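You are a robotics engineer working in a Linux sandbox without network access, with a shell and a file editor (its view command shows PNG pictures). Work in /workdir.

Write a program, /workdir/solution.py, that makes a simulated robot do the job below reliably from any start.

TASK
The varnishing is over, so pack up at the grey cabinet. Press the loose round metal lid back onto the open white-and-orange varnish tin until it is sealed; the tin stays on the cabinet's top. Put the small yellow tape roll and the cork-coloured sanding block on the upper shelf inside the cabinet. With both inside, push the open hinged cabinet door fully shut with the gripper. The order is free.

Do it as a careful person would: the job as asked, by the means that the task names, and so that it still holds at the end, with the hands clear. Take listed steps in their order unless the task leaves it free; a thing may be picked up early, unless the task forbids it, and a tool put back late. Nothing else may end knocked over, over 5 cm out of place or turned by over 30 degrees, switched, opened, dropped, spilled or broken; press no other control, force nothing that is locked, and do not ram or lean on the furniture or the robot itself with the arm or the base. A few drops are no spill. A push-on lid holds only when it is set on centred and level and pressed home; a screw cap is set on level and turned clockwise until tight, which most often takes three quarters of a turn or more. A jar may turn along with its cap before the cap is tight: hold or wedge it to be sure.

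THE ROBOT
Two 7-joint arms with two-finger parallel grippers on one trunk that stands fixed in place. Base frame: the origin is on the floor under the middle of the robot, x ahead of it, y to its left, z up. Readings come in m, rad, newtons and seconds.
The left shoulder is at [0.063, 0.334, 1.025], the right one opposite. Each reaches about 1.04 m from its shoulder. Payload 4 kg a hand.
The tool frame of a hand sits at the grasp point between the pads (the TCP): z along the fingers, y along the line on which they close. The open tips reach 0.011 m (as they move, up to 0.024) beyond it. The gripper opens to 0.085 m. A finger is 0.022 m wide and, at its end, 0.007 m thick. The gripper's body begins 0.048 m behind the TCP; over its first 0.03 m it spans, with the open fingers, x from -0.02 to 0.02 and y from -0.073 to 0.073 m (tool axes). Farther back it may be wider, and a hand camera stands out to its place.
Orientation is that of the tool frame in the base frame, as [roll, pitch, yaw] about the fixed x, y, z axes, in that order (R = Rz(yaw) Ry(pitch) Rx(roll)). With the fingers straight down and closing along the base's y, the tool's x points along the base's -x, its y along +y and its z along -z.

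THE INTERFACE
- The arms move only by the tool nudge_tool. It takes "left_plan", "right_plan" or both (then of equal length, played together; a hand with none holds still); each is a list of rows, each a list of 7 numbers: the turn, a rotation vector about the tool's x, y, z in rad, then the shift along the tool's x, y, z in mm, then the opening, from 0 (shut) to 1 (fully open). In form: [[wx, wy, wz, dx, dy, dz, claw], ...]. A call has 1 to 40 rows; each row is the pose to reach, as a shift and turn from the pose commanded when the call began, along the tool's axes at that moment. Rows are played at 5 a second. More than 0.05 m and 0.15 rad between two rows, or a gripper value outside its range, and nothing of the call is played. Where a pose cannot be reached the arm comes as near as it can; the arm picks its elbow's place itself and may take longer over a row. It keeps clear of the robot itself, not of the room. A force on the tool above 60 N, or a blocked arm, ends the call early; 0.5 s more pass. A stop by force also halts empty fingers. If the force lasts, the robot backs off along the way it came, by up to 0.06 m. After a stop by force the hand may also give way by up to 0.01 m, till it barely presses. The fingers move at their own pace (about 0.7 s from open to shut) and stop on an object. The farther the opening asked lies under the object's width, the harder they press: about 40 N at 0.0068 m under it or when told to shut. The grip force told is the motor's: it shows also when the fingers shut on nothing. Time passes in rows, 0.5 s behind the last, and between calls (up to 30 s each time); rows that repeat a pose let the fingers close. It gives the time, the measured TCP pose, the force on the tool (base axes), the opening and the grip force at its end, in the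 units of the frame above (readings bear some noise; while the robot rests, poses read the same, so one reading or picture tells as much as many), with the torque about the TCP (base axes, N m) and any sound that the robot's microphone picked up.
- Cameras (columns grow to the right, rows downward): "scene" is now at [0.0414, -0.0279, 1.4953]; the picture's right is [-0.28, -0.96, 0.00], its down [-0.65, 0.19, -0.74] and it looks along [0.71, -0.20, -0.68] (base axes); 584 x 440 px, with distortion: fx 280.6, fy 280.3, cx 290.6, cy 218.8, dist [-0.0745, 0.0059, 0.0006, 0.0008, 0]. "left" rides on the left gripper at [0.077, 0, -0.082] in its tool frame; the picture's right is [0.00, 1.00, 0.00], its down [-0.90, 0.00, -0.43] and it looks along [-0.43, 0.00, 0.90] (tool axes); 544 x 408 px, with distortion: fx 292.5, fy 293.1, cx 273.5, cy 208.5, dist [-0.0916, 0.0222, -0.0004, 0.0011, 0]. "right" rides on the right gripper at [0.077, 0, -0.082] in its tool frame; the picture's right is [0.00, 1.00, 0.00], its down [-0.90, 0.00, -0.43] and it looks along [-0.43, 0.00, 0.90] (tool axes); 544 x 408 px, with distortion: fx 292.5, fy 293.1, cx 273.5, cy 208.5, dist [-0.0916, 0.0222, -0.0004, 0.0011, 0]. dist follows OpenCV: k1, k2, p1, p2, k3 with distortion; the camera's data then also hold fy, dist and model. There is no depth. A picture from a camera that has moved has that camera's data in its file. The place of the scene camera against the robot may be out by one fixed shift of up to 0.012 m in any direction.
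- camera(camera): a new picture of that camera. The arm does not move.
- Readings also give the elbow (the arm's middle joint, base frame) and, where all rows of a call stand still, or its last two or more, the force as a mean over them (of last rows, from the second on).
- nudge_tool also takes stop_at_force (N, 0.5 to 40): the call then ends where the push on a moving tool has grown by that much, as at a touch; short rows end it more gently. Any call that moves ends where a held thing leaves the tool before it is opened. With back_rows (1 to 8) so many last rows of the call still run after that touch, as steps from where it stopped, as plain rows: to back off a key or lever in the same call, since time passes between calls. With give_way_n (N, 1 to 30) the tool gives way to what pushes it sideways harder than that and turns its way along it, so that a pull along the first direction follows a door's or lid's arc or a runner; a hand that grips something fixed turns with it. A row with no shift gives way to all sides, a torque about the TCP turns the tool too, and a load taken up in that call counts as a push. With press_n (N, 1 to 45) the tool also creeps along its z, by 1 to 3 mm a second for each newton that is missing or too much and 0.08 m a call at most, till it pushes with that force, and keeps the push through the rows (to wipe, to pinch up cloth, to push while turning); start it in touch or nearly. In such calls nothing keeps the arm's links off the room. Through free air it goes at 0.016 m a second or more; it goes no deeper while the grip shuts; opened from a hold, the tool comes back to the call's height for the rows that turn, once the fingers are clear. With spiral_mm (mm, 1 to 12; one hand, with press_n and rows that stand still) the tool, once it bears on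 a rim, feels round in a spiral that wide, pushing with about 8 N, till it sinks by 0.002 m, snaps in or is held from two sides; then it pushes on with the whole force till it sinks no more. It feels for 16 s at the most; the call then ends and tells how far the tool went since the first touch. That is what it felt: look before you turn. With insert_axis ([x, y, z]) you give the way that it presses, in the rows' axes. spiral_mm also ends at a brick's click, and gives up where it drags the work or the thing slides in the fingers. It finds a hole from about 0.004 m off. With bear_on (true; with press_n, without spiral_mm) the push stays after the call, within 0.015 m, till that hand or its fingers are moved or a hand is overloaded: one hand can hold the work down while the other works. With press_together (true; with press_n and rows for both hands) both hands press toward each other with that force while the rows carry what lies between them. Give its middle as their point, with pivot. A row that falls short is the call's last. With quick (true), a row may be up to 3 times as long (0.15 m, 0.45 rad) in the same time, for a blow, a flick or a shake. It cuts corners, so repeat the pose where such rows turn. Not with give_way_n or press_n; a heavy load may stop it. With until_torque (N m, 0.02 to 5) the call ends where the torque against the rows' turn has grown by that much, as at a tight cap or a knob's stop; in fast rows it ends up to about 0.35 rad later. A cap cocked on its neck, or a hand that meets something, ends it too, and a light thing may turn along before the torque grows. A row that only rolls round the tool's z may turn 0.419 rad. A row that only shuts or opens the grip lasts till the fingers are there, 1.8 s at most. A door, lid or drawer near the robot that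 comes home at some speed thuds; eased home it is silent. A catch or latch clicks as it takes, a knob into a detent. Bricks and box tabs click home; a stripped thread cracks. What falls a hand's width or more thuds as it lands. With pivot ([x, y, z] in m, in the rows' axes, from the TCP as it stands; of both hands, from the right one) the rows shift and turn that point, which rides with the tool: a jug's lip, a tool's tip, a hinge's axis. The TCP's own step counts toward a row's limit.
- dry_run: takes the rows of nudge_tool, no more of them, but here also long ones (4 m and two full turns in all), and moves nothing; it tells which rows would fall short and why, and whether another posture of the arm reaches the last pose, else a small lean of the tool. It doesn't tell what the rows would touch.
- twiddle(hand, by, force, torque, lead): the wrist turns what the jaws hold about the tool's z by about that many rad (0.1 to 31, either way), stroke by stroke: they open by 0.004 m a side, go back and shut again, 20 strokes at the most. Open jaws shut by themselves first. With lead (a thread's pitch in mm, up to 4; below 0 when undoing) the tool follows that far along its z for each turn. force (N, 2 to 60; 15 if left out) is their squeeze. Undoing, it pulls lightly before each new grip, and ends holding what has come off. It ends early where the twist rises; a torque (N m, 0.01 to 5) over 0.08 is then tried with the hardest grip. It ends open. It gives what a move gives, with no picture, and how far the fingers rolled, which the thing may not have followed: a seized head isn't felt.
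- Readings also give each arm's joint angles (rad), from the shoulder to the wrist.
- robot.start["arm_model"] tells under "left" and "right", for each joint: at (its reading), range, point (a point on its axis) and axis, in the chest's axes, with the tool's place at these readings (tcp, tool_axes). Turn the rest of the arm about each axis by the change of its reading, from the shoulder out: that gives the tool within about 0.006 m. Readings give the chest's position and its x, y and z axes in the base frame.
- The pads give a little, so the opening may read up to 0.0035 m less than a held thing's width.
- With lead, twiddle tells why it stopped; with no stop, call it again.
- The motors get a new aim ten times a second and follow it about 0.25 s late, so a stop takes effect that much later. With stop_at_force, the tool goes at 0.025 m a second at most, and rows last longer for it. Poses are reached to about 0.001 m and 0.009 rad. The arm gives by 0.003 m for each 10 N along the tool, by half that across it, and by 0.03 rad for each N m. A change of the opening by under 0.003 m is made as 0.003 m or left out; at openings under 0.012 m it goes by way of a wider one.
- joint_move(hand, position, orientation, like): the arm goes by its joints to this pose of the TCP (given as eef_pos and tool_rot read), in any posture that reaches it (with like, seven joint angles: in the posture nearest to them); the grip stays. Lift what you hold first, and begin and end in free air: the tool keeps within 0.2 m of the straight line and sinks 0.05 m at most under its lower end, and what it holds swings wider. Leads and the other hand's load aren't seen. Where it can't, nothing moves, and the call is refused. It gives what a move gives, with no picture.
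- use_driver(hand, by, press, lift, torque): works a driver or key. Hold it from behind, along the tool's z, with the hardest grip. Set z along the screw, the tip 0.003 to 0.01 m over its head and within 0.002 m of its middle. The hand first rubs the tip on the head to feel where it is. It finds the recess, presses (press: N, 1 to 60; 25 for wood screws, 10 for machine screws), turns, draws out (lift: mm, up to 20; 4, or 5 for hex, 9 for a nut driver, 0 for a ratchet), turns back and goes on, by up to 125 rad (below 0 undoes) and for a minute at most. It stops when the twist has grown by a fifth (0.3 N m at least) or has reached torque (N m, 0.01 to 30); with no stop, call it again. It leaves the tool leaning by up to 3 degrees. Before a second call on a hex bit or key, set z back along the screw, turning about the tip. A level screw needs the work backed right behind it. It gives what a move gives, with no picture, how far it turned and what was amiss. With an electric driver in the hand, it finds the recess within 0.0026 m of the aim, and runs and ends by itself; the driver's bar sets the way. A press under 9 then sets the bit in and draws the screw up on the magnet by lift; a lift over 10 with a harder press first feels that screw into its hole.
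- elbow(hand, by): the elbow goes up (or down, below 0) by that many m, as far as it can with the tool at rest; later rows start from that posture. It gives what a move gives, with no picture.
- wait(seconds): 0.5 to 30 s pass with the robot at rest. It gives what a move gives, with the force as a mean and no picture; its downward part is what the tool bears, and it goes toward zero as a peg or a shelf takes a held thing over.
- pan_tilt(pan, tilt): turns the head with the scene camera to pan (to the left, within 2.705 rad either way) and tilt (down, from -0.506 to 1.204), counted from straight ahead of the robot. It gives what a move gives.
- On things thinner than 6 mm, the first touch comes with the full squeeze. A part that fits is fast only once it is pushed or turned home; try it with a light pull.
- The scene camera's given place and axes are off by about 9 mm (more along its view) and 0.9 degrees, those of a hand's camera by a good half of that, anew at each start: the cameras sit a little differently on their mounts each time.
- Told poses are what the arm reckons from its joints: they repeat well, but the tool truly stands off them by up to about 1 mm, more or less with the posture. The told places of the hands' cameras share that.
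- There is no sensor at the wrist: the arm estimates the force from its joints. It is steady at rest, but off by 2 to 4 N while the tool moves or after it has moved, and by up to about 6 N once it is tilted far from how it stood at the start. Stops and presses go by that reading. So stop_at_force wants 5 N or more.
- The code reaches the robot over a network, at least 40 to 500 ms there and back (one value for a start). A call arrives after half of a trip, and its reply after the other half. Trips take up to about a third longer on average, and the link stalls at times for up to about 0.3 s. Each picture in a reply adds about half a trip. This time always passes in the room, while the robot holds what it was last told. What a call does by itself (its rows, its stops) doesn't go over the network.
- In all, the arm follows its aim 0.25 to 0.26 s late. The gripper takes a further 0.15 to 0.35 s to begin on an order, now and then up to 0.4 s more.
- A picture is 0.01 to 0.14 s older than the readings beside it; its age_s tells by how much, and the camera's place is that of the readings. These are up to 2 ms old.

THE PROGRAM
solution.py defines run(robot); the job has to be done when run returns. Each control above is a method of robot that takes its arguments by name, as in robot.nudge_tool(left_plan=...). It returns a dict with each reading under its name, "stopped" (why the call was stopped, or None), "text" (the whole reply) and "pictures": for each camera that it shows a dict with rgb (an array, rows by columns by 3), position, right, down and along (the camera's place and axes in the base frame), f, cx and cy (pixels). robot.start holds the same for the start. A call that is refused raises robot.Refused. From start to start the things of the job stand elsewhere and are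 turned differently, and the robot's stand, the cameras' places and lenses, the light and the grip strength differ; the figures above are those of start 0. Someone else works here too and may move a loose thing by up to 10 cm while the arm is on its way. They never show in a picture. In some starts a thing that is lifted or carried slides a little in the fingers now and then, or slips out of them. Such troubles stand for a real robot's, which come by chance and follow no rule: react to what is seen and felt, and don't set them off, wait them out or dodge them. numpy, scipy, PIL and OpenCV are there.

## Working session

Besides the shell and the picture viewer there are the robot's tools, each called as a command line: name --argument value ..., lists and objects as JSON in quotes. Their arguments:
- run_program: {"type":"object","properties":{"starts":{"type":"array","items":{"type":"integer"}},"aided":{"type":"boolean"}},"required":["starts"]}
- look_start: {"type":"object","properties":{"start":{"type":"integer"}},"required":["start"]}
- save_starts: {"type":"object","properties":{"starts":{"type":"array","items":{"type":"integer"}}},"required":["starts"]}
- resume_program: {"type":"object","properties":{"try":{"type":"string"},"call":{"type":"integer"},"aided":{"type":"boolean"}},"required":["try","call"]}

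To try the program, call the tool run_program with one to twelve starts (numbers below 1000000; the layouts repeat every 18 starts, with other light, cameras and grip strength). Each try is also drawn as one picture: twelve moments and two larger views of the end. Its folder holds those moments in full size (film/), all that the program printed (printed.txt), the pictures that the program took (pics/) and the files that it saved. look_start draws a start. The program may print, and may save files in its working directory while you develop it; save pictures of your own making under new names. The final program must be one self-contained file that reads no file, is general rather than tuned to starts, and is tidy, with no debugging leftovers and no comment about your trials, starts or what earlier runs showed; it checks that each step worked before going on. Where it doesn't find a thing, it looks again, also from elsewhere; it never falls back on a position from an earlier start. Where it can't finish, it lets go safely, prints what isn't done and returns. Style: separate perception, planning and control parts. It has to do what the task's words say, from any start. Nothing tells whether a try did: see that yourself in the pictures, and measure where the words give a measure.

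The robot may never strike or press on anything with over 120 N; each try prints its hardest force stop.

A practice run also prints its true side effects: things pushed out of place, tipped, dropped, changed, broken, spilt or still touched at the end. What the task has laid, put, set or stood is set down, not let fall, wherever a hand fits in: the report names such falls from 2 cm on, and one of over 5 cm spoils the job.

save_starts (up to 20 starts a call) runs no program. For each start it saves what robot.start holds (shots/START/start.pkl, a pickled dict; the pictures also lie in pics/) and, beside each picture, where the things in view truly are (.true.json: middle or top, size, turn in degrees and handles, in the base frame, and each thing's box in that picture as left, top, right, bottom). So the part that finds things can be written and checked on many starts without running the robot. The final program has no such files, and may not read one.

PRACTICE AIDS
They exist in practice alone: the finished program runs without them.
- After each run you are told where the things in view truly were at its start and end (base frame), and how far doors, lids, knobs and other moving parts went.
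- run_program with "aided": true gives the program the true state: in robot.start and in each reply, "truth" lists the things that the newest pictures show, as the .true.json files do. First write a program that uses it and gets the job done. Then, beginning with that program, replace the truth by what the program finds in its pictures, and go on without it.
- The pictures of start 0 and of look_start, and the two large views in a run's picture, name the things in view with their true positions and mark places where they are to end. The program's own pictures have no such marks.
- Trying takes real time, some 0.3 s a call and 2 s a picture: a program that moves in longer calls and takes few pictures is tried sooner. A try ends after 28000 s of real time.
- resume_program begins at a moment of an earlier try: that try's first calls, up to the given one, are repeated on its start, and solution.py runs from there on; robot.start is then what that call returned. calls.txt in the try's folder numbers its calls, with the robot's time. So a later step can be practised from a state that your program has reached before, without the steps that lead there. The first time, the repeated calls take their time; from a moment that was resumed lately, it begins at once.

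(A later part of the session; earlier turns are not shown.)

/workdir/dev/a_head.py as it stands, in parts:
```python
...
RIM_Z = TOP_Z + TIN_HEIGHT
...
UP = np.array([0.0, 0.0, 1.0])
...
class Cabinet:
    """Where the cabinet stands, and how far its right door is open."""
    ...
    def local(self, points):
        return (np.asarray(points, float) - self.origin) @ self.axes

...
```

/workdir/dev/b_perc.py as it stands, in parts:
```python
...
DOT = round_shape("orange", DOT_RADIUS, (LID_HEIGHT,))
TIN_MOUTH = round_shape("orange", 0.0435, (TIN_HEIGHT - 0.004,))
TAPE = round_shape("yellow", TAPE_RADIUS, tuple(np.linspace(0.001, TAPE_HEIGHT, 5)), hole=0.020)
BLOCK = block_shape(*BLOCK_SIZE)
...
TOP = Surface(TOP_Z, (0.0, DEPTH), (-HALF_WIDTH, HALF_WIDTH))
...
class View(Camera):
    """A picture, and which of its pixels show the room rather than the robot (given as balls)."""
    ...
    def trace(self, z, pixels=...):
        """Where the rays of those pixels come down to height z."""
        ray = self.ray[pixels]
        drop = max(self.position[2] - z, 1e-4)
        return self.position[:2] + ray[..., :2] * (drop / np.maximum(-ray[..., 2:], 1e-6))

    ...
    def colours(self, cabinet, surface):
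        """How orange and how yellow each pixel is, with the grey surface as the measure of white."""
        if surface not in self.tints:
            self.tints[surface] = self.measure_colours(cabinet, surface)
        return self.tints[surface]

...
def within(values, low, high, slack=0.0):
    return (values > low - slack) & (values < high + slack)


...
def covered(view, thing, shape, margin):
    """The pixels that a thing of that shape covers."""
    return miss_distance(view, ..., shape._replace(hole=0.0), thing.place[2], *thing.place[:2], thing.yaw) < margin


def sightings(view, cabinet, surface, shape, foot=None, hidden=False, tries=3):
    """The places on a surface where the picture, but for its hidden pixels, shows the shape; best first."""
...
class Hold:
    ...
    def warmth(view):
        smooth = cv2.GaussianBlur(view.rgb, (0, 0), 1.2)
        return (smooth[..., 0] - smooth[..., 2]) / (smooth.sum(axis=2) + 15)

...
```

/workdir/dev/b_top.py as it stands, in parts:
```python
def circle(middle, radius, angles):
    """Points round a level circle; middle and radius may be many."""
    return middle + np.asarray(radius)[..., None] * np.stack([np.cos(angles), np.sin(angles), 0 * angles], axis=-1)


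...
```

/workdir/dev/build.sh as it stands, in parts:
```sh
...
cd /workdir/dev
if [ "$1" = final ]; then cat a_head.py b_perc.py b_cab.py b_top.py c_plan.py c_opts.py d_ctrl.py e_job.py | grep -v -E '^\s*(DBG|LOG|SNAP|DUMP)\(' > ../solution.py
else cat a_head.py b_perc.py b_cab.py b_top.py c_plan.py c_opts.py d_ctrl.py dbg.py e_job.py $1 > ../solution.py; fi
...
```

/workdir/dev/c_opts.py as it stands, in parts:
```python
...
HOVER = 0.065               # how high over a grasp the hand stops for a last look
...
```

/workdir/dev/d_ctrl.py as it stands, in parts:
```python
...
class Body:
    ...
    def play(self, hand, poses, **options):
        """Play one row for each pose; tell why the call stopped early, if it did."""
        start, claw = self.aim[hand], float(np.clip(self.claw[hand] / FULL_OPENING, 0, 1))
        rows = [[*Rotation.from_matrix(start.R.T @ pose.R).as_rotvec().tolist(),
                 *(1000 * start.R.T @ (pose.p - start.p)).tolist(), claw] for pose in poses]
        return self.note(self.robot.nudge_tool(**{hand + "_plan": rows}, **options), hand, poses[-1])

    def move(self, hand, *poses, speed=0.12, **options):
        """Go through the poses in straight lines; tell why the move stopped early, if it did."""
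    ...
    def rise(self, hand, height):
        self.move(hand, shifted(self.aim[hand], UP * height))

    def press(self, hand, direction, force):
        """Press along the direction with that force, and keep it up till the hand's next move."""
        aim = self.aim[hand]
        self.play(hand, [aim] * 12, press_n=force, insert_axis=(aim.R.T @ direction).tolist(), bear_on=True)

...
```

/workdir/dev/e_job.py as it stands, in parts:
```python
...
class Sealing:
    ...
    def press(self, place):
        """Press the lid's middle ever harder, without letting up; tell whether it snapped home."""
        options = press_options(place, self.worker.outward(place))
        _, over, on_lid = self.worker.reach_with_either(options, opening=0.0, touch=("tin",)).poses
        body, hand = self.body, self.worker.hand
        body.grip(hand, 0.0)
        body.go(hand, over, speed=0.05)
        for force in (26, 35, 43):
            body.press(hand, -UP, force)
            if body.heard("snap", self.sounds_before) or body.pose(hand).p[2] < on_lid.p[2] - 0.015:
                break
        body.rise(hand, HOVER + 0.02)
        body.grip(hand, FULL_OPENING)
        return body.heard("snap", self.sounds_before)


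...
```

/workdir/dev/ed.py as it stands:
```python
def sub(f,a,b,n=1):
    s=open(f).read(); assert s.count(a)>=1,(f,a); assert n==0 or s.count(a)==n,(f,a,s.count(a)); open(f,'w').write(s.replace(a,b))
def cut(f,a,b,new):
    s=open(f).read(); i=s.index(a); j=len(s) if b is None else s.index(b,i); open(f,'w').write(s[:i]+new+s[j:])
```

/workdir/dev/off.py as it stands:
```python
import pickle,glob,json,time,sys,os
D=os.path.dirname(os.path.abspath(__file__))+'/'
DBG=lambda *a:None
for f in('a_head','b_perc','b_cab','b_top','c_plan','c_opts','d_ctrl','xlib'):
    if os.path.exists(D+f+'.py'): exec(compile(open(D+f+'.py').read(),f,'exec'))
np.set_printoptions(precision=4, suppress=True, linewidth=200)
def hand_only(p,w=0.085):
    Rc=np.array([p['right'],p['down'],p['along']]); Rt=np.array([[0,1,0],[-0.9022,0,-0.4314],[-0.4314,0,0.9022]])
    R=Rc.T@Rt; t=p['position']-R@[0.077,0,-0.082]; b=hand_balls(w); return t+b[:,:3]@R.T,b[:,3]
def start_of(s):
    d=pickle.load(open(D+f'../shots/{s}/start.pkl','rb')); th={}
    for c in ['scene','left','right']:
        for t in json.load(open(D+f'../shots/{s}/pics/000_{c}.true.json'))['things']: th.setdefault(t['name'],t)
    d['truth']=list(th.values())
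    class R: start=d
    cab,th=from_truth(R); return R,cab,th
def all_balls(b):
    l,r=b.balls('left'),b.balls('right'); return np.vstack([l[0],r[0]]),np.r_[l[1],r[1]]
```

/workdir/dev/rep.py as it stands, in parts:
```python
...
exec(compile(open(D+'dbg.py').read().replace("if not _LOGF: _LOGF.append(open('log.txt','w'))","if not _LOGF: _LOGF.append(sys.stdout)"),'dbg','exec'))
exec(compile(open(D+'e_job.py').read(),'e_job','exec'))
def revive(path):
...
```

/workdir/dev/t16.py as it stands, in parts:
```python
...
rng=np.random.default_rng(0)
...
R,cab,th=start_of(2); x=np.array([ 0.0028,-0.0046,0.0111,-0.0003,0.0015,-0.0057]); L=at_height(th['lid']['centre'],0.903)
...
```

run_program --starts '[30,31,32,33,34,35,36,37,38,39,40,41]' --aided true

```text
start 30: the program ran to its end; ended at 165 s after 64 calls; force stops 0; side effects: none; picture: runs/030_start30/film.png
truly, at the start (base frame, m): wood varnish tin middle [0.721, 0.067, 0.958], turned -125.0 degrees; insulating tape middle [0.675, 0.349, 0.909], turned 60.0 degrees; top grey cabinet shelf top [0.626, 0.343, 0.482], turned -45.0 degrees; sanding block middle [0.337, 0.428, 0.915], turned -87.0 degrees; right grey cabinet door middle [0.598, -0.209, 0.47], turned to 100.0 degrees (shut 0.0, open 105.0); lid middle [0.456, 0.265, 0.902], turned -45.0 degrees; dustpan middle [0.555, 0.534, 0.932], turned -45.0 degrees
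truly, at the end (base frame, m): wood varnish tin middle [0.721, 0.067, 0.958], turned -125.0 degrees; insulating tape middle [0.675, 0.349, 0.909], turned 60.0 degrees; sanding block middle [0.337, 0.428, 0.915], turned -87.0 degrees; right grey cabinet door middle [0.598, -0.209, 0.47], turned to 100.0 degrees (shut 0.0, open 105.0); lid middle [0.438, 0.234, 0.902], turned -44.0 degrees
truly, parts that move: right grey cabinet door turns from 0 (shut) to 105 (open) degrees: 100 at the start, 100 to 100 on the way, 100 at the end
To get the lid pressed onto the tin: the lid was not found.

start 31: the program ran to its end; ended at 164 s after 67 calls; force stops 0; side effects: none; picture: runs/030_start31/film.png
truly, at the start (base frame, m): wood varnish tin middle [0.728, -0.038, 0.958], turned 6.0 degrees; insulating tape middle [0.772, 0.225, 0.909], turned 95.0 degrees; sanding block middle [0.316, 0.271, 0.915], turned 10.0 degrees; right grey cabinet door middle [0.598, -0.351, 0.47], turned to 100.0 degrees (shut 0.0, open 105.0); lid middle [0.514, 0.104, 0.902], turned -45.0 degrees; dustpan middle [0.611, 0.371, 0.932], turned -45.0 degrees
truly, at the end (base frame, m): wood varnish tin middle [0.735, -0.032, 0.958], turned 5.0 degrees; insulating tape middle [0.772, 0.225, 0.909], turned 95.0 degrees; sanding block middle [0.316, 0.271, 0.915], turned 10.0 degrees; right grey cabinet door middle [0.598, -0.351, 0.47], turned to 100.0 degrees (shut 0.0, open 105.0); lid middle [0.735, -0.032, 1.019], turned -81.0 degrees; ear defenders middle [0.875, 0.097, 0.941], turned 35.0 degrees; dustpan middle [0.611, 0.371, 0.932], turned -45.0 degrees
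truly, parts that move: right grey cabinet door turns from 0 (shut) to 105 (open) degrees: 100 at the start, 100 to 100 on the way, 100 at the end; light switch rocker turns from -7 (shut) to 7 (open) degrees: 7 at the start, 7 to 7 on the way, 7 at the end
set ([-15.0, -15.0], [0.728, -0.038], 0, [1.017, 1.02]) 0
centred ([0.0, 0.0], [0.735, -0.032], 0, [1.017, 1.02]) 0
  expected [ 0.7354 -0.0304  0.9   ]
  seen [ 0.7338 -0.0315  0.9   ]
pressed ([0.0, 0.0], [0.735, -0.032], 0, [1.018, 1.021]) 1

start 32: the program ran to its end; ended at 158 s after 65 calls; force stops 0; side effects: none; picture: runs/030_start32/film.png
truly, at the start (base frame, m): wood varnish tin middle [0.684, 0.068, 0.958], turned 54.0 degrees; insulating tape middle [0.732, 0.211, 0.909], turned 132.0 degrees; sanding block middle [0.395, 0.231, 0.915], turned -150.0 degrees; right grey cabinet door middle [0.668, -0.351, 0.47], turned to 100.0 degrees (shut 0.0, open 105.0); lid middle [0.524, 0.127, 0.902], turned -45.0 degrees; dustpan middle [0.623, 0.395, 0.932], turned -45.0 degrees
truly, at the end (base frame, m): wood varnish tin middle [0.692, 0.074, 0.958], turned 54.0 degrees; insulating tape middle [0.732, 0.211, 0.909], turned 132.0 degrees; sanding block middle [0.395, 0.231, 0.915], turned -150.0 degrees; right grey cabinet door middle [0.668, -0.351, 0.47], turned to 100.0 degrees (shut 0.0, open 105.0); lid middle [0.692, 0.074, 1.019], turned -68.0 degrees; ear defenders middle [0.885, 0.12, 0.941], turned 35.0 degrees; dustpan middle [0.623, 0.395, 0.932], turned -45.0 degrees
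truly, parts that move: right grey cabinet door turns from 0 (shut) to 105 (open) degrees: 100 at the start, 100 to 100 on the way, 100 at the end; light switch rocker turns from -7 (shut) to 7 (open) degrees: 7 at the start, 7 to 7 on the way, 7 at the end
set ([-14.0, -14.0], [0.684, 0.068], 0, [1.017, 1.02]) 0
centred ([0.0, 1.0], [0.692, 0.074], 0, [1.017, 1.02]) 0
  expected [0.6924 0.0762 0.9   ]
  seen [0.6906 0.0742 0.9   ]
pressed ([0.0, 0.0], [0.692, 0.074], 0, [1.018, 1.021]) 1

start 33: the program ran to its end; ended at 178 s after 66 calls; force stops 0; side effects: none; picture: runs/030_start33/film.png
truly, at the start (base frame, m): wood varnish tin middle [0.926, -0.004, 0.958], turned -140.0 degrees; insulating tape middle [0.637, 0.244, 0.909], turned 178.0 degrees; sanding block middle [0.499, 0.341, 0.915], turned 25.0 degrees; right grey cabinet door middle [0.739, -0.28, 0.47], turned to 100.0 degrees (shut 0.0, open 105.0); lid middle [0.664, 0.128, 0.902], turned -45.0 degrees
truly, at the end (base frame, m): wood varnish tin middle [0.936, -0.005, 0.958], turned -138.0 degrees; insulating tape middle [0.637, 0.244, 0.909], turned 178.0 degrees; sanding block middle [0.499, 0.341, 0.915], turned 25.0 degrees; right grey cabinet door middle [0.739, -0.28, 0.47], turned to 100.0 degrees (shut 0.0, open 105.0); lid middle [0.936, -0.005, 1.019], turned -102.0 degrees; ear defenders middle [1.025, 0.121, 0.941], turned 35.0 degrees
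truly, parts that move: right grey cabinet door turns from 0 (shut) to 105 (open) degrees: 100 at the start, 100 to 100 on the way, 100 at the end
set ([-20.0, 7.0], [0.926, -0.004], 0, [1.017, 1.02]) 0
centred ([0.0, 0.0], [0.936, -0.005], 0, [1.017, 1.021]) 0
  expected [ 0.9377 -0.0066  0.9   ]
  seen [ 0.9373 -0.0058  0.9   ]
pressed ([0.0, 0.0], [0.936, -0.005], 0, [1.018, 1.021]) 1

start 34: the program ran to its end; ended at 219 s after 90 calls; force stops 0; side effects: none; picture: runs/030_start34/film.png
truly, at the start (base frame, m): wood varnish tin middle [0.759, -0.036, 0.958], turned 22.0 degrees; insulating tape middle [0.71, 0.294, 0.909], turned -40.0 degrees; top grey cabinet shelf top [0.626, 0.272, 0.482], turned -45.0 degrees; sanding block middle [0.381, 0.411, 0.915], turned -33.0 degrees; right grey cabinet door middle [0.598, -0.28, 0.47], turned to 100.0 degrees (shut 0.0, open 105.0); lid middle [0.462, 0.188, 0.902], turned -45.0 degrees
truly, at the end (base frame, m): wood varnish tin middle [0.767, -0.035, 0.958], turned 21.0 degrees; insulating tape middle [0.71, 0.294, 0.909], turned -40.0 degrees; sanding block middle [0.381, 0.411, 0.915], turned -33.0 degrees; right grey cabinet door middle [0.598, -0.28, 0.47], turned to 100.0 degrees (shut 0.0, open 105.0); lid middle [0.767, -0.035, 1.019], turned -78.0 degrees; ear defenders middle [0.823, 0.181, 0.941], turned 35.0 degrees
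truly, parts that move: right grey cabinet door turns from 0 (shut) to 105 (open) degrees: 100 at the start, 100 to 100 on the way, 100 at the end; left grey cabinet door turns from 0 (shut) to 105 (open) degrees: 0 at the start, 0 to 0 on the way, 0 at the end
set ([-20.0, -5.0], [0.759, -0.036], 0, [1.017, 1.02]) 0
centred ([0.0, 0.0], [0.767, -0.035], 0, [1.017, 1.02]) 0
  expected [ 0.7685 -0.034   0.9   ]
  seen [ 0.7664 -0.034   0.9   ]
pressed ([0.0, 0.0], [0.767, -0.035], 0, [1.018, 1.021]) 1

start 35: the program ran to its end; ended at 162 s after 64 calls; force stops 0; side effects: none; picture: runs/030_start35/film.png
truly, at the start (base frame, m): wood varnish tin middle [0.653, 0.214, 0.958], turned -164.0 degrees; insulating tape middle [0.625, 0.505, 0.909], turned 173.0 degrees; top grey cabinet shelf top [0.626, 0.414, 0.482], turned -45.0 degrees; sanding block middle [0.276, 0.495, 0.915], turned -39.0 degrees; right grey cabinet door middle [0.598, -0.139, 0.47], turned to 100.0 degrees (shut 0.0, open 105.0); lid middle [0.397, 0.395, 0.902], turned -45.0 degrees; dustpan middle [0.496, 0.664, 0.932], turned -45.0 degrees
truly, at the end (base frame, m): wood varnish tin middle [0.663, 0.218, 0.958], turned -166.0 degrees; insulating tape middle [0.625, 0.505, 0.909], turned 173.0 degrees; sanding block middle [0.276, 0.495, 0.915], turned -39.0 degrees; right grey cabinet door middle [0.598, -0.139, 0.47], turned to 100.0 degrees (shut 0.0, open 105.0); lid middle [0.663, 0.218, 1.019], turned -70.0 degrees; ear defenders middle [0.757, 0.388, 0.941], turned 35.0 degrees
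truly, parts that move: right grey cabinet door turns from 0 (shut) to 105 (open) degrees: 100 at the start, 100 to 100 on the way, 100 at the end; left grey cabinet door turns from 0 (shut) to 105 (open) degrees: 0 at the start, 0 to 0 on the way, 0 at the end
set ([-17.0, -11.0], [0.653, 0.214], 0, [1.017, 1.02]) 0
centred ([1.0, 0.0], [0.661, 0.217], 0, [1.017, 1.02]) 0
  expected [0.6629 0.2176 0.9   ]
  seen [0.6616 0.2154 0.9   ]
pressed ([0.0, 0.0], [0.663, 0.218], 0, [1.018, 1.021]) 1

start 36: the program ran to its end; ended at 198 s after 71 calls; force stops 0; side effects: none; picture: runs/030_start36/film.png
truly, at the start (base frame, m): wood varnish tin middle [0.726, -0.083, 0.958], turned -153.0 degrees; insulating tape middle [0.921, -0.055, 0.909], turned 49.0 degrees; top grey cabinet shelf top [0.885, 0.0, 0.482], turned -90.0 degrees; sanding block middle [0.725, 0.286, 0.915], turned -143.0 degrees; right grey cabinet door middle [0.475, -0.371, 0.47], turned to 100.0 degrees (shut 0.0, open 105.0); lid middle [0.71, 0.041, 0.902], turned -90.0 degrees
truly, at the end (base frame, m): wood varnish tin middle [0.735, -0.085, 0.958], turned -153.0 degrees; insulating tape middle [0.921, -0.055, 0.909], turned 49.0 degrees; top grey cabinet shelf top [0.885, 0.0, 0.482], turned -90.0 degrees; sanding block middle [0.725, 0.286, 0.915], turned -143.0 degrees; right grey cabinet door middle [0.475, -0.371, 0.47], turned to 100.0 degrees (shut 0.0, open 105.0); lid middle [0.735, -0.085, 1.019], turned -105.0 degrees; ear defenders middle [0.96, -0.219, 0.941], turned -10.0 degrees; dustpan middle [0.97, 0.161, 0.932], turned -90.0 degrees
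truly, parts that move: right grey cabinet door turns from 0 (shut) to 105 (open) degrees: 100 at the start, 100 to 100 on the way, 100 at the end
set ([-21.0, 6.0], [0.727, -0.084], 0, [1.017, 1.02]) 0
centred ([0.0, 0.0], [0.735, -0.085], 0, [1.017, 1.02]) 0
  expected [ 0.7367 -0.087   0.9   ]
  seen [ 0.7349 -0.0858  0.9   ]
pressed ([0.0, 0.0], [0.735, -0.085], 0, [1.018, 1.021]) 1

start 37: the program ran to its end; ended at 192 s after 79 calls; force stops 0; side effects: none; picture: runs/030_start37/film.png
truly, at the start (base frame, m): wood varnish tin middle [0.728, 0.001, 0.958], turned 168.0 degrees; insulating tape middle [0.735, 0.229, 0.909], turned 58.0 degrees; sanding block middle [0.424, 0.322, 0.915], turned 88.0 degrees; right grey cabinet door middle [0.668, -0.351, 0.47], turned to 100.0 degrees (shut 0.0, open 105.0); lid middle [0.518, 0.132, 0.902], turned -45.0 degrees; dustpan middle [0.617, 0.401, 0.932], turned -45.0 degrees
truly, at the end (base frame, m): wood varnish tin middle [0.737, 0.004, 0.958], turned 169.0 degrees; insulating tape middle [0.735, 0.229, 0.909], turned 58.0 degrees; sanding block middle [0.424, 0.322, 0.915], turned 88.0 degrees; right grey cabinet door middle [0.668, -0.351, 0.47], turned to 100.0 degrees (shut 0.0, open 105.0); lid middle [0.737, 0.004, 1.019], turned -67.0 degrees; ear defenders middle [0.879, 0.125, 0.941], turned 35.0 degrees; dustpan middle [0.617, 0.401, 0.932], turned -45.0 degrees
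truly, parts that move: right grey cabinet door turns from 0 (shut) to 105 (open) degrees: 100 at the start, 100 to 100 on the way, 100 at the end; left grey cabinet door turns from 0 (shut) to 105 (open) degrees: 0 at the start, 0 to 0 on the way, 0 at the end
set ([-21.0, -6.0], [0.728, 0.001], 0, [1.017, 1.02]) 0
centred ([1.0, 0.0], [0.737, 0.004], 0, [1.017, 1.02]) 0
  expected [0.7395 0.0039 0.9   ]
  seen [0.737  0.0052 0.9   ]
pressed ([0.0, 0.0], [0.737, 0.004], 0, [1.018, 1.021]) 1

start 38: the program ran to its end; ended at 205 s after 80 calls; force stops 0; side effects: none; picture: runs/030_start38/film.png
truly, at the start (base frame, m): wood varnish tin middle [0.653, 0.077, 0.958], turned 8.0 degrees; insulating tape middle [0.57, 0.219, 0.909], turned 132.0 degrees; sanding block middle [0.398, 0.34, 0.915], turned -43.0 degrees; right grey cabinet door middle [0.598, -0.28, 0.47], turned to 100.0 degrees (shut 0.0, open 105.0); lid middle [0.44, 0.211, 0.902], turned -45.0 degrees; dustpan middle [0.539, 0.479, 0.932], turned -45.0 degrees
truly, at the end (base frame, m): wood varnish tin middle [0.661, 0.08, 0.958], turned 7.0 degrees; insulating tape middle [0.57, 0.219, 0.909], turned 132.0 degrees; sanding block middle [0.398, 0.34, 0.915], turned -43.0 degrees; right grey cabinet door middle [0.598, -0.28, 0.47], turned to 100.0 degrees (shut 0.0, open 105.0); lid middle [0.661, 0.08, 1.019], turned -45.0 degrees; ear defenders middle [0.8, 0.204, 0.941], turned 35.0 degrees; dustpan middle [0.539, 0.479, 0.932], turned -45.0 degrees
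truly, parts that move: right grey cabinet door turns from 0 (shut) to 105 (open) degrees: 100 at the start, 100 to 100 on the way, 100 at the end; left grey cabinet door turns from 0 (shut) to 105 (open) degrees: 0 at the start, 0 to 0 on the way, 0 at the end
set ([-18.0, -10.0], [0.653, 0.077], 0, [1.017, 1.02]) 0
centred ([0.0, 1.0], [0.661, 0.08], 0, [1.017, 1.02]) 0
  expected [0.6623 0.0811 0.9   ]
  seen [0.6595 0.0799 0.9   ]
pressed ([0.0, 0.0], [0.661, 0.08], 0, [1.018, 1.021]) 1

start 39: the program ran to its end; ended at 126 s after 53 calls; force stops 0; side effects: none; picture: runs/030_start39/film.png
truly, at the start (base frame, m): wood varnish tin middle [0.73, -0.431, 0.958], turned -126.0 degrees; insulating tape middle [0.929, -0.306, 0.909], turned 1.0 degrees; top grey cabinet shelf top [0.835, -0.35, 0.482], turned -90.0 degrees; sanding block middle [0.682, -0.083, 0.915], turned -172.0 degrees; right grey cabinet door middle [0.425, -0.721, 0.47], turned to 100.0 degrees (shut 0.0, open 105.0); lid middle [0.66, -0.201, 0.902], turned -90.0 degrees
truly, at the end (base frame, m): wood varnish tin middle [0.73, -0.431, 0.958], turned -126.0 degrees; insulating tape middle [0.929, -0.306, 0.909], turned 1.0 degrees; sanding block middle [0.682, -0.083, 0.915], turned -172.0 degrees; right grey cabinet door middle [0.425, -0.721, 0.47], turned to 100.0 degrees (shut 0.0, open 105.0); lid middle [0.66, -0.201, 0.902], turned -90.0 degrees
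truly, parts that move: right grey cabinet door turns from 0 (shut) to 105 (open) degrees: 100 at the start, 100 to 100 on the way, 100 at the end
To get the lid pressed onto the tin: the lid was not found.

start 40: the program ran to its end; ended at 214 s after 79 calls; force stops 0; side effects: none; picture: runs/030_start40/film.png
truly, at the start (base frame, m): wood varnish tin middle [0.66, 0.054, 0.958], turned 55.0 degrees; insulating tape middle [0.697, 0.317, 0.909], turned -75.0 degrees; sanding block middle [0.331, 0.29, 0.915], turned 124.0 degrees; right grey cabinet door middle [0.598, -0.28, 0.47], turned to 100.0 degrees (shut 0.0, open 105.0); lid middle [0.45, 0.2, 0.902], turned -45.0 degrees; dustpan middle [0.55, 0.469, 0.932], turned -45.0 degrees
truly, at the end (base frame, m): wood varnish tin middle [0.667, 0.058, 0.958], turned 54.0 degrees; insulating tape middle [0.697, 0.317, 0.909], turned -75.0 degrees; sanding block middle [0.331, 0.29, 0.915], turned 124.0 degrees; right grey cabinet door middle [0.598, -0.28, 0.47], turned to 100.0 degrees (shut 0.0, open 105.0); lid middle [0.667, 0.058, 1.019], turned -59.0 degrees; ear defenders middle [0.811, 0.193, 0.941], turned 35.0 degrees; dustpan middle [0.55, 0.469, 0.932], turned -45.0 degrees
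truly, parts that move: right grey cabinet door turns from 0 (shut) to 105 (open) degrees: 100 at the start, 100 to 100 on the way, 100 at the end; left grey cabinet door turns from 0 (shut) to 105 (open) degrees: 0 at the start, 0 to 0 on the way, 0 at the end
set ([-18.0, -9.0], [0.66, 0.054], 0, [1.017, 1.02]) 0
centred ([1.0, 0.0], [0.667, 0.058], 0, [1.017, 1.02]) 0
  expected [0.6693 0.0595 0.9   ]
  seen [0.666  0.0579 0.9   ]
pressed ([0.0, 0.0], [0.667, 0.058], 0, [1.018, 1.021]) 1

start 41: the program ran to its end; ended at 169 s after 66 calls; force stops 0; side effects: none; picture: runs/030_start41/film.png
truly, at the start (base frame, m): wood varnish tin middle [0.739, 0.018, 0.958], turned 160.0 degrees; insulating tape middle [0.566, 0.194, 0.909], turned 39.0 degrees; top grey cabinet shelf top [0.626, 0.272, 0.482], turned -45.0 degrees; sanding block middle [0.391, 0.383, 0.915], turned -34.0 degrees; right grey cabinet door middle [0.598, -0.28, 0.47], turned to 100.0 degrees (shut 0.0, open 105.0); lid middle [0.431, 0.22, 0.902], turned -45.0 degrees
truly, at the end (base frame, m): wood varnish tin middle [0.746, 0.02, 0.958], turned 160.0 degrees; insulating tape middle [0.566, 0.194, 0.909], turned 39.0 degrees; sanding block middle [0.391, 0.383, 0.915], turned -34.0 degrees; right grey cabinet door middle [0.598, -0.28, 0.47], turned to 100.0 degrees (shut 0.0, open 105.0); lid middle [0.746, 0.02, 1.019], turned -62.0 degrees; ear defenders middle [0.791, 0.213, 0.941], turned 35.0 degrees
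truly, parts that move: right grey cabinet door turns from 0 (shut) to 105 (open) degrees: 100 at the start, 100 to 100 on the way, 100 at the end; left grey cabinet door turns from 0 (shut) to 105 (open) degrees: 0 at the start, 0 to 0 on the way, 0 at the end
set ([-21.0, -5.0], [0.739, 0.018], 0, [1.017, 1.02]) 0
centred ([0.0, 1.0], [0.746, 0.02], 0, [1.017, 1.02]) 0
  expected [0.7478 0.0212 0.9   ]
  seen [0.7448 0.021  0.9   ]
pressed ([0.0, 0.0], [0.746, 0.02], 0, [1.018, 1.021]) 1
```

```bash
cd /workdir/runs/030_start30; grep -v '^   \.' log.txt | cut -c1-200 | grep -v '^plan' | tail -32; ls pics/*.png | tr '\n' ' '; cat ../../dev/mont.py; cd /workdir/runs; grep -h -E 'press<' 030_*/log.txt | cut -c1-220 | head -60
```

```text
calibration 5 [-0.0025  0.0032 -0.0004  0.006  -0.0007  0.0035] 0.22703630223151094
cabinet [0.4579 0.1766 0.    ] [ 44.808  100.0823] 0.4544723
study None None tin(0.717 0.049 152 s0.90 d47) lid(0.462 0.267 -143 s0.97 d15) tape(0.676 0.350 52 s0.88 d4) block(0.339 0.430 94 s0.89 d5)
study None None tin(0.717 0.049 152 s0.90 d47) lid(0.462 0.267 -143 s0.97 d15) tape(0.675 0.350 -171 s0.92 d3) block(0.339 0.430 94 s0.89 d5)
study None None tin(0.717 0.049 152 s0.90 d47) lid(0.462 0.267 -143 s0.97 d15) tape(0.675 0.350 -171 s0.92 d3) block(0.339 0.430 94 s0.89 d5)
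study None None tin(0.717 0.049 152 s0.90 d47) lid(0.462 0.267 -143 s0.97 d15) tape(0.675 0.350 -171 s0.92 d3) block(0.339 0.430 94 s0.89 d5)
study None None tin(0.717 0.049 152 s0.90 d47) lid(0.462 0.267 -143 s0.97 d15) tape(0.675 0.350 -171 s0.92 d3) block(0.339 0.430 94 s0.89 d5)
study None None tin(0.717 0.049 152 s0.90 d47) lid(0.462 0.267 -143 s0.97 d15) tape(0.675 0.350 -171 s0.92 d3) block(0.339 0.430 94 s0.89 d5)
study tin (array([0.7218, 0.0677, 0.9   ]), np.float64(0.95), np.float64(0.0022)) tin(0.722 0.068 -150 s0.95 d2) lid(0.462 0.267 -143 s0.97 d15) tape(0.675 0.350 -171 s0.92 d3) block(0.339 0.430 94 s0
study lid (array([0.4568, 0.2659, 0.9   ]), np.float64(0.99), np.float64(0.0019)) tin(0.722 0.068 -150 s0.95 d2) lid(0.457 0.266 105 s0.99 d2) tape(0.675 0.350 -171 s0.92 d3) block(0.339 0.430 94 s0.8
before push None
touch 0.0001259071889090184
study lid None tin(0.722 0.068 -150 s0.95 d2) lid(0.439 0.234 105 s0.99 d2) tape(0.675 0.350 -171 s0.92 d3) block(0.339 0.430 94 s0.89 d5)
study lid None tin(0.722 0.068 -150 s0.95 d2) lid(0.439 0.234 105 s0.99 d2) tape(0.675 0.350 -171 s0.92 d3) block(0.339 0.430 94 s0.89 d5)
study lid None tin(0.722 0.068 -150 s0.95 d2) tape(0.675 0.350 -171 s0.92 d3) block(0.338 0.430 93 s0.89 d5) lid(0.429 0.218 -153 s0.78 d42)
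study lid None tin(0.722 0.068 -150 s0.95 d2) tape(0.675 0.350 -171 s0.92 d3) block(0.338 0.430 93 s0.89 d5)
study lid (array([0.4388, 0.2352, 0.9   ]), np.float64(0.98), np.float64(0.003)) tin(0.722 0.068 -150 s0.95 d2) tape(0.675 0.350 -171 s0.92 d3) block(0.339 0.428 93 s0.83 d3) lid(0.439 0.235 -155 s0.9
study lid None tin(0.722 0.068 -150 s0.95 d2) tape(0.675 0.350 -171 s0.92 d3) block(0.339 0.428 93 s0.83 d3) lid(0.439 0.235 -155 s0.98 d3)
TROUBLE Traceback (most recent call last):
  File "solution.py", line 2050, in pursue
    task.run()
    ~~~~~~~~^^
  File "solution.py", line 1684, in run
    self.bring_to_edge()
    ~~~~~~~~~~~~~~~~~~^^
  File "solution.py", line 1693, in bring_to_edge
    lid = worker.find("lid")
  File "solution.py", line 1555, in find
    raise NotFound(f"the {name} was not found")
<run_path>.NotFound: the lid was not found

DUMP 1 
pics/000_left.png pics/000_right.png pics/000_scene.png pics/005_right.png pics/007_right.png pics/010_right.png pics/012_right.png pics/015_right.png pics/018_right.png pics/020_right.png pics/023_right.png pics/025_right.png pics/028_right.png pics/031_right.png pics/033_right.png pics/036_right.png pics/038_right.png pics/041_right.png pics/044_right.png pics/047_right.png pics/049_right.png pics/053_right.png pics/066_right.png pics/070_right.png pics/071_scene.png pics/075_right.png pics/076_scene.png pics/078_right.png pics/081_right.png pics/083_right.png import sys
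from PIL import Image
out=sys.argv[1]; cols=int(sys.argv[2]); sc=float(sys.argv[3]); fs=sys.argv[4:]
ims=[Image.open(f).convert('RGB') for f in fs]
ims=[i.resize((int(i.width*sc),int(i.height*sc)),Image.LANCZOS) for i in ims]
w=max(i.width for i in ims); h=max(i.height for i in ims); rows=(len(ims)+cols-1)//cols
m=Image.new('RGB',(w*cols,h*rows))
for k,i in enumerate(ims): m.paste(i,((k%cols)*w,(k//cols)*h))
m.save(out)
   . r 154.2 grip<press<_press<centre_and [ 0.7131 -0.0404  1.1118] err [-0.2  0.4 -0. ] 0.004 F [-0.5, 0.2, -0.4] w 0.0 29.3 
   . r 156.3 go<press<_press [ 0.7319 -0.0326  1.0495] err [ 0.4 -0.  -0.3] 0.006 F [-1.1, 1.0, 1.5] w 0.0 29.2 
   . r 159.4 press<press<_press<centre_an [ 0.7316 -0.0343  1.0464] err [ 0.1 -1.7 -3.4] 0.025 F [-5.0, 1.0, 25.8] w 0.0 25.6 heard: snap
   . r 161.1 rise<press<_press [ 0.7336 -0.0319  1.1083] err [  2.    2.4 -23.1] 0.025 F [0.7, 1.0, -1.2] w 0.0 29.1 
   . r 163.2 grip<press<_press<centre_and [ 0.7335 -0.0315  1.1081] err [-0.1  0.4 -0.2] 0.002 F [0.6, 1.2, -1.2] w 0.0851 0.0 
   . r 149.3 grip<press<_press<centre_and [0.6719 0.062  1.1119] err [0.2 0.1 0.1] 0.003 F [0.1, -0.8, -0.9] w 0.0 27.0 
   . r 151.3 go<press<_press [0.689  0.0725 1.0491] err [ 0.5 -0.4 -0.7] 0.002 F [0.4, -1.6, -0.1] w 0.0 27.9 
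   . r 154.2 press<press<_press<centre_an [0.6882 0.0728 1.0463] err [-0.3 -0.1 -3.5] 0.032 F [-5.6, -5.7, 26.4] w 0.0 23.7 heard: snap
   . r 155.8 rise<press<_press [0.6908 0.0747 1.1028] err [  2.6   1.9 -28.5] 0.031 F [1.2, -1.3, -1.6] w 0.0 27.7 
   . r 157.9 grip<press<_press<centre_and [0.6909 0.0736 1.1038] err [ 0.1 -1.1  1. ] 0.001 F [2.3, -1.6, -1.2] w 0.0848 0.0 
   . r 167.1 grip<press<_press<centre_and [ 0.9083 -0.0167  1.1095] err [0.3 0.1 0.1] 0.002 F [-1.3, 1.7, -1.0] w 0.0 21.4 
   . r 169.4 go<press<_press [ 0.927  -0.0097  1.0476] err [0.3 0.1 0.2] 0.003 F [-1.0, 0.0, -2.0] w 0.0 21.2 
   . r 173.1 press<press<_press<centre_an [ 0.9273 -0.009   1.0446] err [ 0.6  0.8 -2.8] 0.054 F [-1.7, 1.7, 0.2] w 0.0 17.8 heard: snap | stopped in row 12 (right hand): the arm was blocked; the commanded pose is now th
   . r 175.0 rise<press<_press [ 0.9269 -0.0092  1.126 ] err [-0.4 -0.2 -3.6] 0.001 F [-1.7, 1.5, 0.0] w 0.0 21.8 
   . r 177.3 grip<press<_press<centre_and [ 0.9267 -0.0096  1.1269] err [-0.2 -0.4  0.9] 0.003 F [-1.5, 1.6, 0.5] w 0.0847 0.1 
   . l 209.3 grip<press<_press<centre_and [ 0.7383 -0.0193  1.1092] err [-0.2  0.3 -0.2] 0.002 F [-1.7, 2.3, 0.3] w 0.0 30.1 
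   . l 211.3 go<press<_press [ 0.7564 -0.0279  1.0473] err [ 0.1  0.9 -0.1] 0.002 F [-0.5, 0.8, -0.4] w 0.0 30.7 
   . l 214.4 press<press<_press<centre_an [ 0.7556 -0.0286  1.0443] err [-0.7  0.2 -3.1] 0.038 F [-10.2, 3.8, 25.8] w 0.0 31.1 heard: snap
   . l 216.1 rise<press<_press [ 0.7586 -0.0306  1.1001] err [  3.   -2.  -29.2] 0.038 F [-0.5, 1.6, -0.1] w 0.0 30.4 
   . l 218.5 grip<press<_press<centre_and [ 0.7587 -0.0307  1.0993] err [ 0.1 -0.1 -0.8] 0.001 F [0.2, 1.1, -0.5] w 0.0853 0.0 
   . r 152.2 grip<press<_press<centre_and [0.6421 0.1971 1.1106] err [ 0.4 -0.  -0.4] 0.004 F [0.4, -1.3, -1.1] w 0.0 18.4 
   . r 154.4 go<press<_press [0.6564 0.2111 1.0491] err [-0.1  0.4  0.1] 0.004 F [-0.7, -0.6, -2.6] w 0.0 17.8 
   . r 157.5 press<press<_press<centre_an [0.6559 0.2115 1.0453] err [-0.6  0.8 -3.7] 0.044 F [-6.3, -5.5, 25.5] w 0.0 19.1 heard: snap
   . r 159.0 rise<press<_press [0.659  0.2127 1.0949] err [  3.1   1.2 -35.4] 0.046 F [-0.8, -1.1, -2.3] w 0.0 18.2 
   . r 161.3 grip<press<_press<centre_and [0.6593 0.2126 1.0952] err [ 0.3 -0.1  0.3] 0.002 F [-0.9, -1.6, -1.4] w 0.0852 0.0 
   . r 186.7 grip<press<_press<centre_and [ 0.7184 -0.0915  1.1123] err [0.3 0.5 0.5] 0.005 F [0.0, 0.1, 1.2] w 0.0 26.7 
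   . r 189.1 go<press<_press [ 0.7367 -0.0852  1.0499] err [-0.1 -0.1  0.1] 0.005 F [1.2, 0.1, 2.4] w 0.0 26.6 
   . r 192.4 press<press<_press<centre_an [ 0.7357 -0.0851  1.0476] err [-1.1 -0.  -2.2] 0.025 F [-4.1, -1.9, 25.6] w 0.0 25.0 heard: snap
   . r 194.2 rise<press<_press [ 0.7387 -0.0842  1.1096] err [  3.    0.9 -23. ] 0.027 F [0.6, 1.3, -0.6] w 0.0 27.3 
   . r 196.7 grip<press<_press<centre_and [ 0.7386 -0.0842  1.1097] err [-0.1  0.   0.1] 0.0 F [0.2, 1.0, -0.3] w 0.0852 0.0 
   . l 182.7 grip<press<_press<centre_and [0.7164 0.015  1.1116] err [-0.4 -0.  -0.2] 0.004 F [-2.5, -0.3, -1.4] w 0.0 15.8 
   . l 184.8 go<press<_press [0.735  0.0065 1.0495] err [ 0.2  0.2 -0.3] 0.004 F [-1.2, -1.4, -1.2] w 0.0 16.2 
   . l 187.8 press<press<_press<centre_an [0.7336 0.006  1.0474] err [-1.2 -0.3 -2.4] 0.034 F [-9.1, 4.5, 26.5] w 0.0 10.3 heard: snap
   . l 189.3 rise<press<_press [0.7367 0.0047 1.1016] err [  3.1  -1.3 -30.8] 0.031 F [-1.5, -2.1, -2.1] w 0.0 15.6 
   . l 191.6 grip<press<_press<centre_and [0.7366 0.0049 1.1019] err [-0.1  0.2  0.3] 0.0 F [-1.2, -1.2, -2.8] w 0.0848 0.0 
   . l 195.7 grip<press<_press<centre_and [0.639  0.0887 1.1119] err [0.2 0.1 0.1] 0.002 F [-0.9, 2.0, -0.8] w 0.0 23.0 
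   . l 197.7 go<press<_press [0.6567 0.08   1.0496] err [-0.5 -0.8 -0.2] 0.002 F [0.0, 1.6, 0.6] w 0.0 23.2 
   . l 200.8 press<press<_press<centre_an [0.6563 0.0795 1.0462] err [-0.9 -1.3 -3.6] 0.022 F [-6.4, 3.9, 25.3] w 0.0 34.3 heard: snap
   . l 202.2 rise<press<_press [0.6587 0.0797 1.1106] err [  2.4   0.2 -20.6] 0.023 F [-0.7, 1.5, 0.8] w 0.0 22.6 
   . l 204.3 grip<press<_press<centre_and [0.6585 0.0805 1.1107] err [-0.2  0.8  0.1] 0.002 F [-0.9, 1.7, 0.6] w 0.0852 0.0 
   . l 203.6 grip<press<_press<centre_and [0.6494 0.0653 1.112 ] err [-0.4 -0.1  0.2] 0.003 F [-0.1, 1.2, 0.7] w 0.0 16.3 
   . l 205.8 go<press<_press [0.6675 0.0565 1.0495] err [-0.5 -0.5 -0.3] 0.002 F [1.7, 2.2, -0.1] w 0.0 16.7 
   . l 209.1 press<press<_press<centre_an [0.6667 0.0565 1.0469] err [-1.3 -0.5 -2.9] 0.021 F [-4.0, 3.4, 26.1] w 0.0 11.5 heard: snap
   . l 210.8 rise<press<_press [0.6693 0.0559 1.1107] err [  2.6  -0.6 -21.2] 0.019 F [0.8, 0.4, 0.3] w 0.0 16.8 
   . l 213.3 grip<press<_press<centre_and [0.6695 0.0561 1.1103] err [ 0.2  0.2 -0.4] 0.002 F [0.6, 0.6, 0.3] w 0.0852 0.0 
   . r 159.5 grip<press<_press<centre_and [0.7245 0.0106 1.1121] err [-0.3  0.   0.3] 0.004 F [-1.4, -1.6, -0.9] w 0.0 34.7 
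   . r 161.5 go<press<_press [0.7422 0.0201 1.0495] err [-0.4  0.3 -0.3] 0.003 F [-0.9, -1.5, -0.1] w 0.0 34.1 
   . r 164.6 press<press<_press<centre_an [0.7421 0.0187 1.0465] err [-0.5 -1.1 -3.3] 0.03 F [-7.7, -4.4, 25.6] w 0.0 32.5 heard: snap
   . r 166.2 rise<press<_press [0.7443 0.0207 1.1036] err [  2.2   2.  -27.9] 0.031 F [-0.5, -0.2, -0.8] w 0.0 33.8 
   . r 168.4 grip<press<_press<centre_and [0.7442 0.0208 1.1039] err [-0.1  0.1  0.3] 0.002 F [-0.3, -0.2, -1.2] w 0.0853 0.2 
```

```bash
cd /workdir/dev; cat > /tmp/e.py <<'E'
from ed import *
sub('d_ctrl.py','''    def press(self, hand, direction, force):
        """Press along the direction with that force, and keep it up till the hand's next move."""
        aim = self.aim[hand]
        self.play(hand, [aim] * 12, press_n=force, insert_axis=(aim.R.T @ direction).tolist(), bear_on=True)''','''    def press(self, hand, direction, force, **options):
        """Press along the direction with that force."""
        aim = self.aim[hand]
        self.play(hand, [aim] * 12, press_n=force, insert_axis=(aim.R.T @ direction).tolist(), **options)''')
sub('e_job.py','body.press(hand, -UP, force)','body.press(hand, -UP, force, bear_on=True)')
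sub('e_job.py','body.rise(hand, HOVER + 0.02)','body.rise(hand, HOVER + 0.05)')
E
PYTHONPATH=. python /tmp/e.py; cd /workdir/runs/030_start30/pics; python ../../../dev/mont.py /tmp/m.png 3 0.9 049_right.png 053_right.png 066_right.png 070_right.png 081_right.png 083_right.png
```

```text
(no output)
```

View /tmp/m.png

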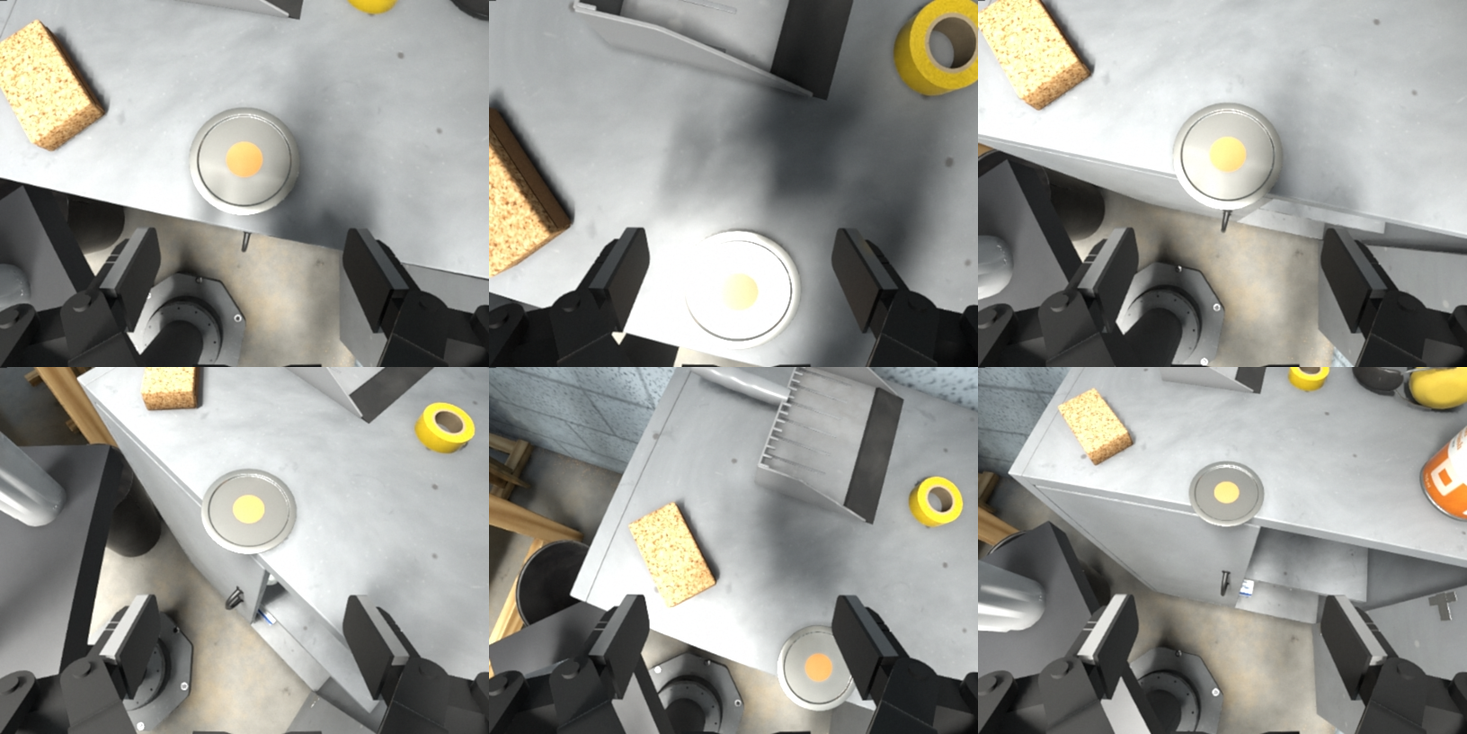

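```bash
cd /workdir/dev; cat > t33.py <<'E'
from off import *
import re
from multiprocessing import Pool
cv2.setNumThreads(1)
def cab_of(d):
    l=[x for x in open(d+'/log.txt') if x.startswith('cabinet')][-1]
    v=[float(x) for x in re.findall(r'-?\d+\.\d*(?:e-?\d+)?',l)]
    return Cabinet(v[0],v[1],np.radians(v[3]),np.radians(v[4]))
def load(f):
    p=json.load(open(f[:-4]+'.json')); p['rgb']=cv2.imread(f)[...,::-1].copy(); return p
def tint_of(v,cab,surface):
    spot = cab.local(np.dstack([v.trace(surface.z), np.zeros(v.free.shape)]))
    on_it = v.free & within(spot[..., 0], *surface.u_range) & within(spot[..., 1], *surface.v_range)
    smooth = cv2.GaussianBlur(v.rgb, (0, 0), 0.8)
    sample = smooth[on_it if on_it.sum() > 1000 else v.free] + 1
    sample /= sample.mean(axis=1, keepdims=True)
    cast = sample[:, 0] - sample[:, 2]
    return smooth,np.median(sample[cast <= np.percentile(cast, 15) + 0.18], axis=0)
def job(d):
    out=[]; cab=cab_of(d); rng=np.random.default_rng(0)
    for f in sorted(glob.glob(d+'/pics/*.png')):
        if 'scene' in f or '/000_' in f: continue
        p=load(f)
        if p['position'][2]<0.95: continue
        v=View(p,np.zeros(6),hand_only(p)); c=v.colours(cab,TOP); c['warm']=c['orange']+c['yellow']
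        smooth,tint=tint_of(v,cab,TOP)
        for name,shape,foot in (('dot',DOT,None),('dot',DOT,RIM_Z),('tape',TAPE,None),('block',BLOCK,None),('tin',TIN_MOUTH,None)):
            for s in sightings(v,cab,TOP,shape._replace(colour='warm'),foot=foot,tries=2)[:1]:
                if s.score>0.8 and s.doubt<0.006:
                    px=smooth[covered(v,s,shape,-0.002)&(c['warm']>0.3)&v.free]
                    if len(px)>30: out.append(dict(f=f,name=name,place=s.place,score=s.score,tint=tint,px=px[rng.integers(len(px),size=150)]))
    return out
if __name__=='__main__':
    ds=sorted(glob.glob('/workdir/runs/030_*')+glob.glob('/workdir/runs/023_*')+glob.glob('/workdir/runs/015_*'))
    r=Pool(2).map(job,ds,1); pickle.dump(sum(r,[]),open('/tmp/blobs.pkl','wb')); print(sum(map(len,r)))
E
time OMP_NUM_THREADS=1 python t33.py
```

```text
1205
real	6m44.208s
user	12m13.517s
sys	0m4.705s
```

```bash
cd /workdir/dev; cat > t34.py <<'E'
import pickle,numpy as np,cv2
B=pickle.load(open('/tmp/blobs.pkl','rb'))
col=dict(dot=(255,0,0),tape=(0,160,0),block=(0,0,255),tin=(200,0,200))
ims=[np.full((600,700,3),255,'u1') for _ in range(2)]
for b in B:
    px=b['px']; 
    r,g,bl=(px/b['tint']).T; warmth=(r-bl)/(r+g+bl+15); hue=(g-bl)/np.maximum(r-bl,1)
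    for k,m in enumerate((px[:,0]<245,px[:,0]>=245)):
        if m.sum()>30:
            cv2.circle(ims[k],(int(np.median(warmth[m])*1000),int(600-(np.median(hue[m])-0.2)*550)),2,col[b['name']],-1)
for im in ims:
    for x in range(1,7): cv2.line(im,(x*100,0),(x*100,600),(200,200,200)); cv2.putText(im,str(x/10),(x*100,590),0,0.4,0)
    for y in range(3,13): cv2.line(im,(0,int(600-(y/10-.2)*550)),(700,int(600-(y/10-.2)*550)),(200,200,200)); cv2.putText(im,str(y/10),(0,int(600-(y/10-.2)*550)),0,0.4,0)
cv2.imwrite('/tmp/m.png',np.hstack(ims))
E
python t34.py
```

```text
(no output)
```

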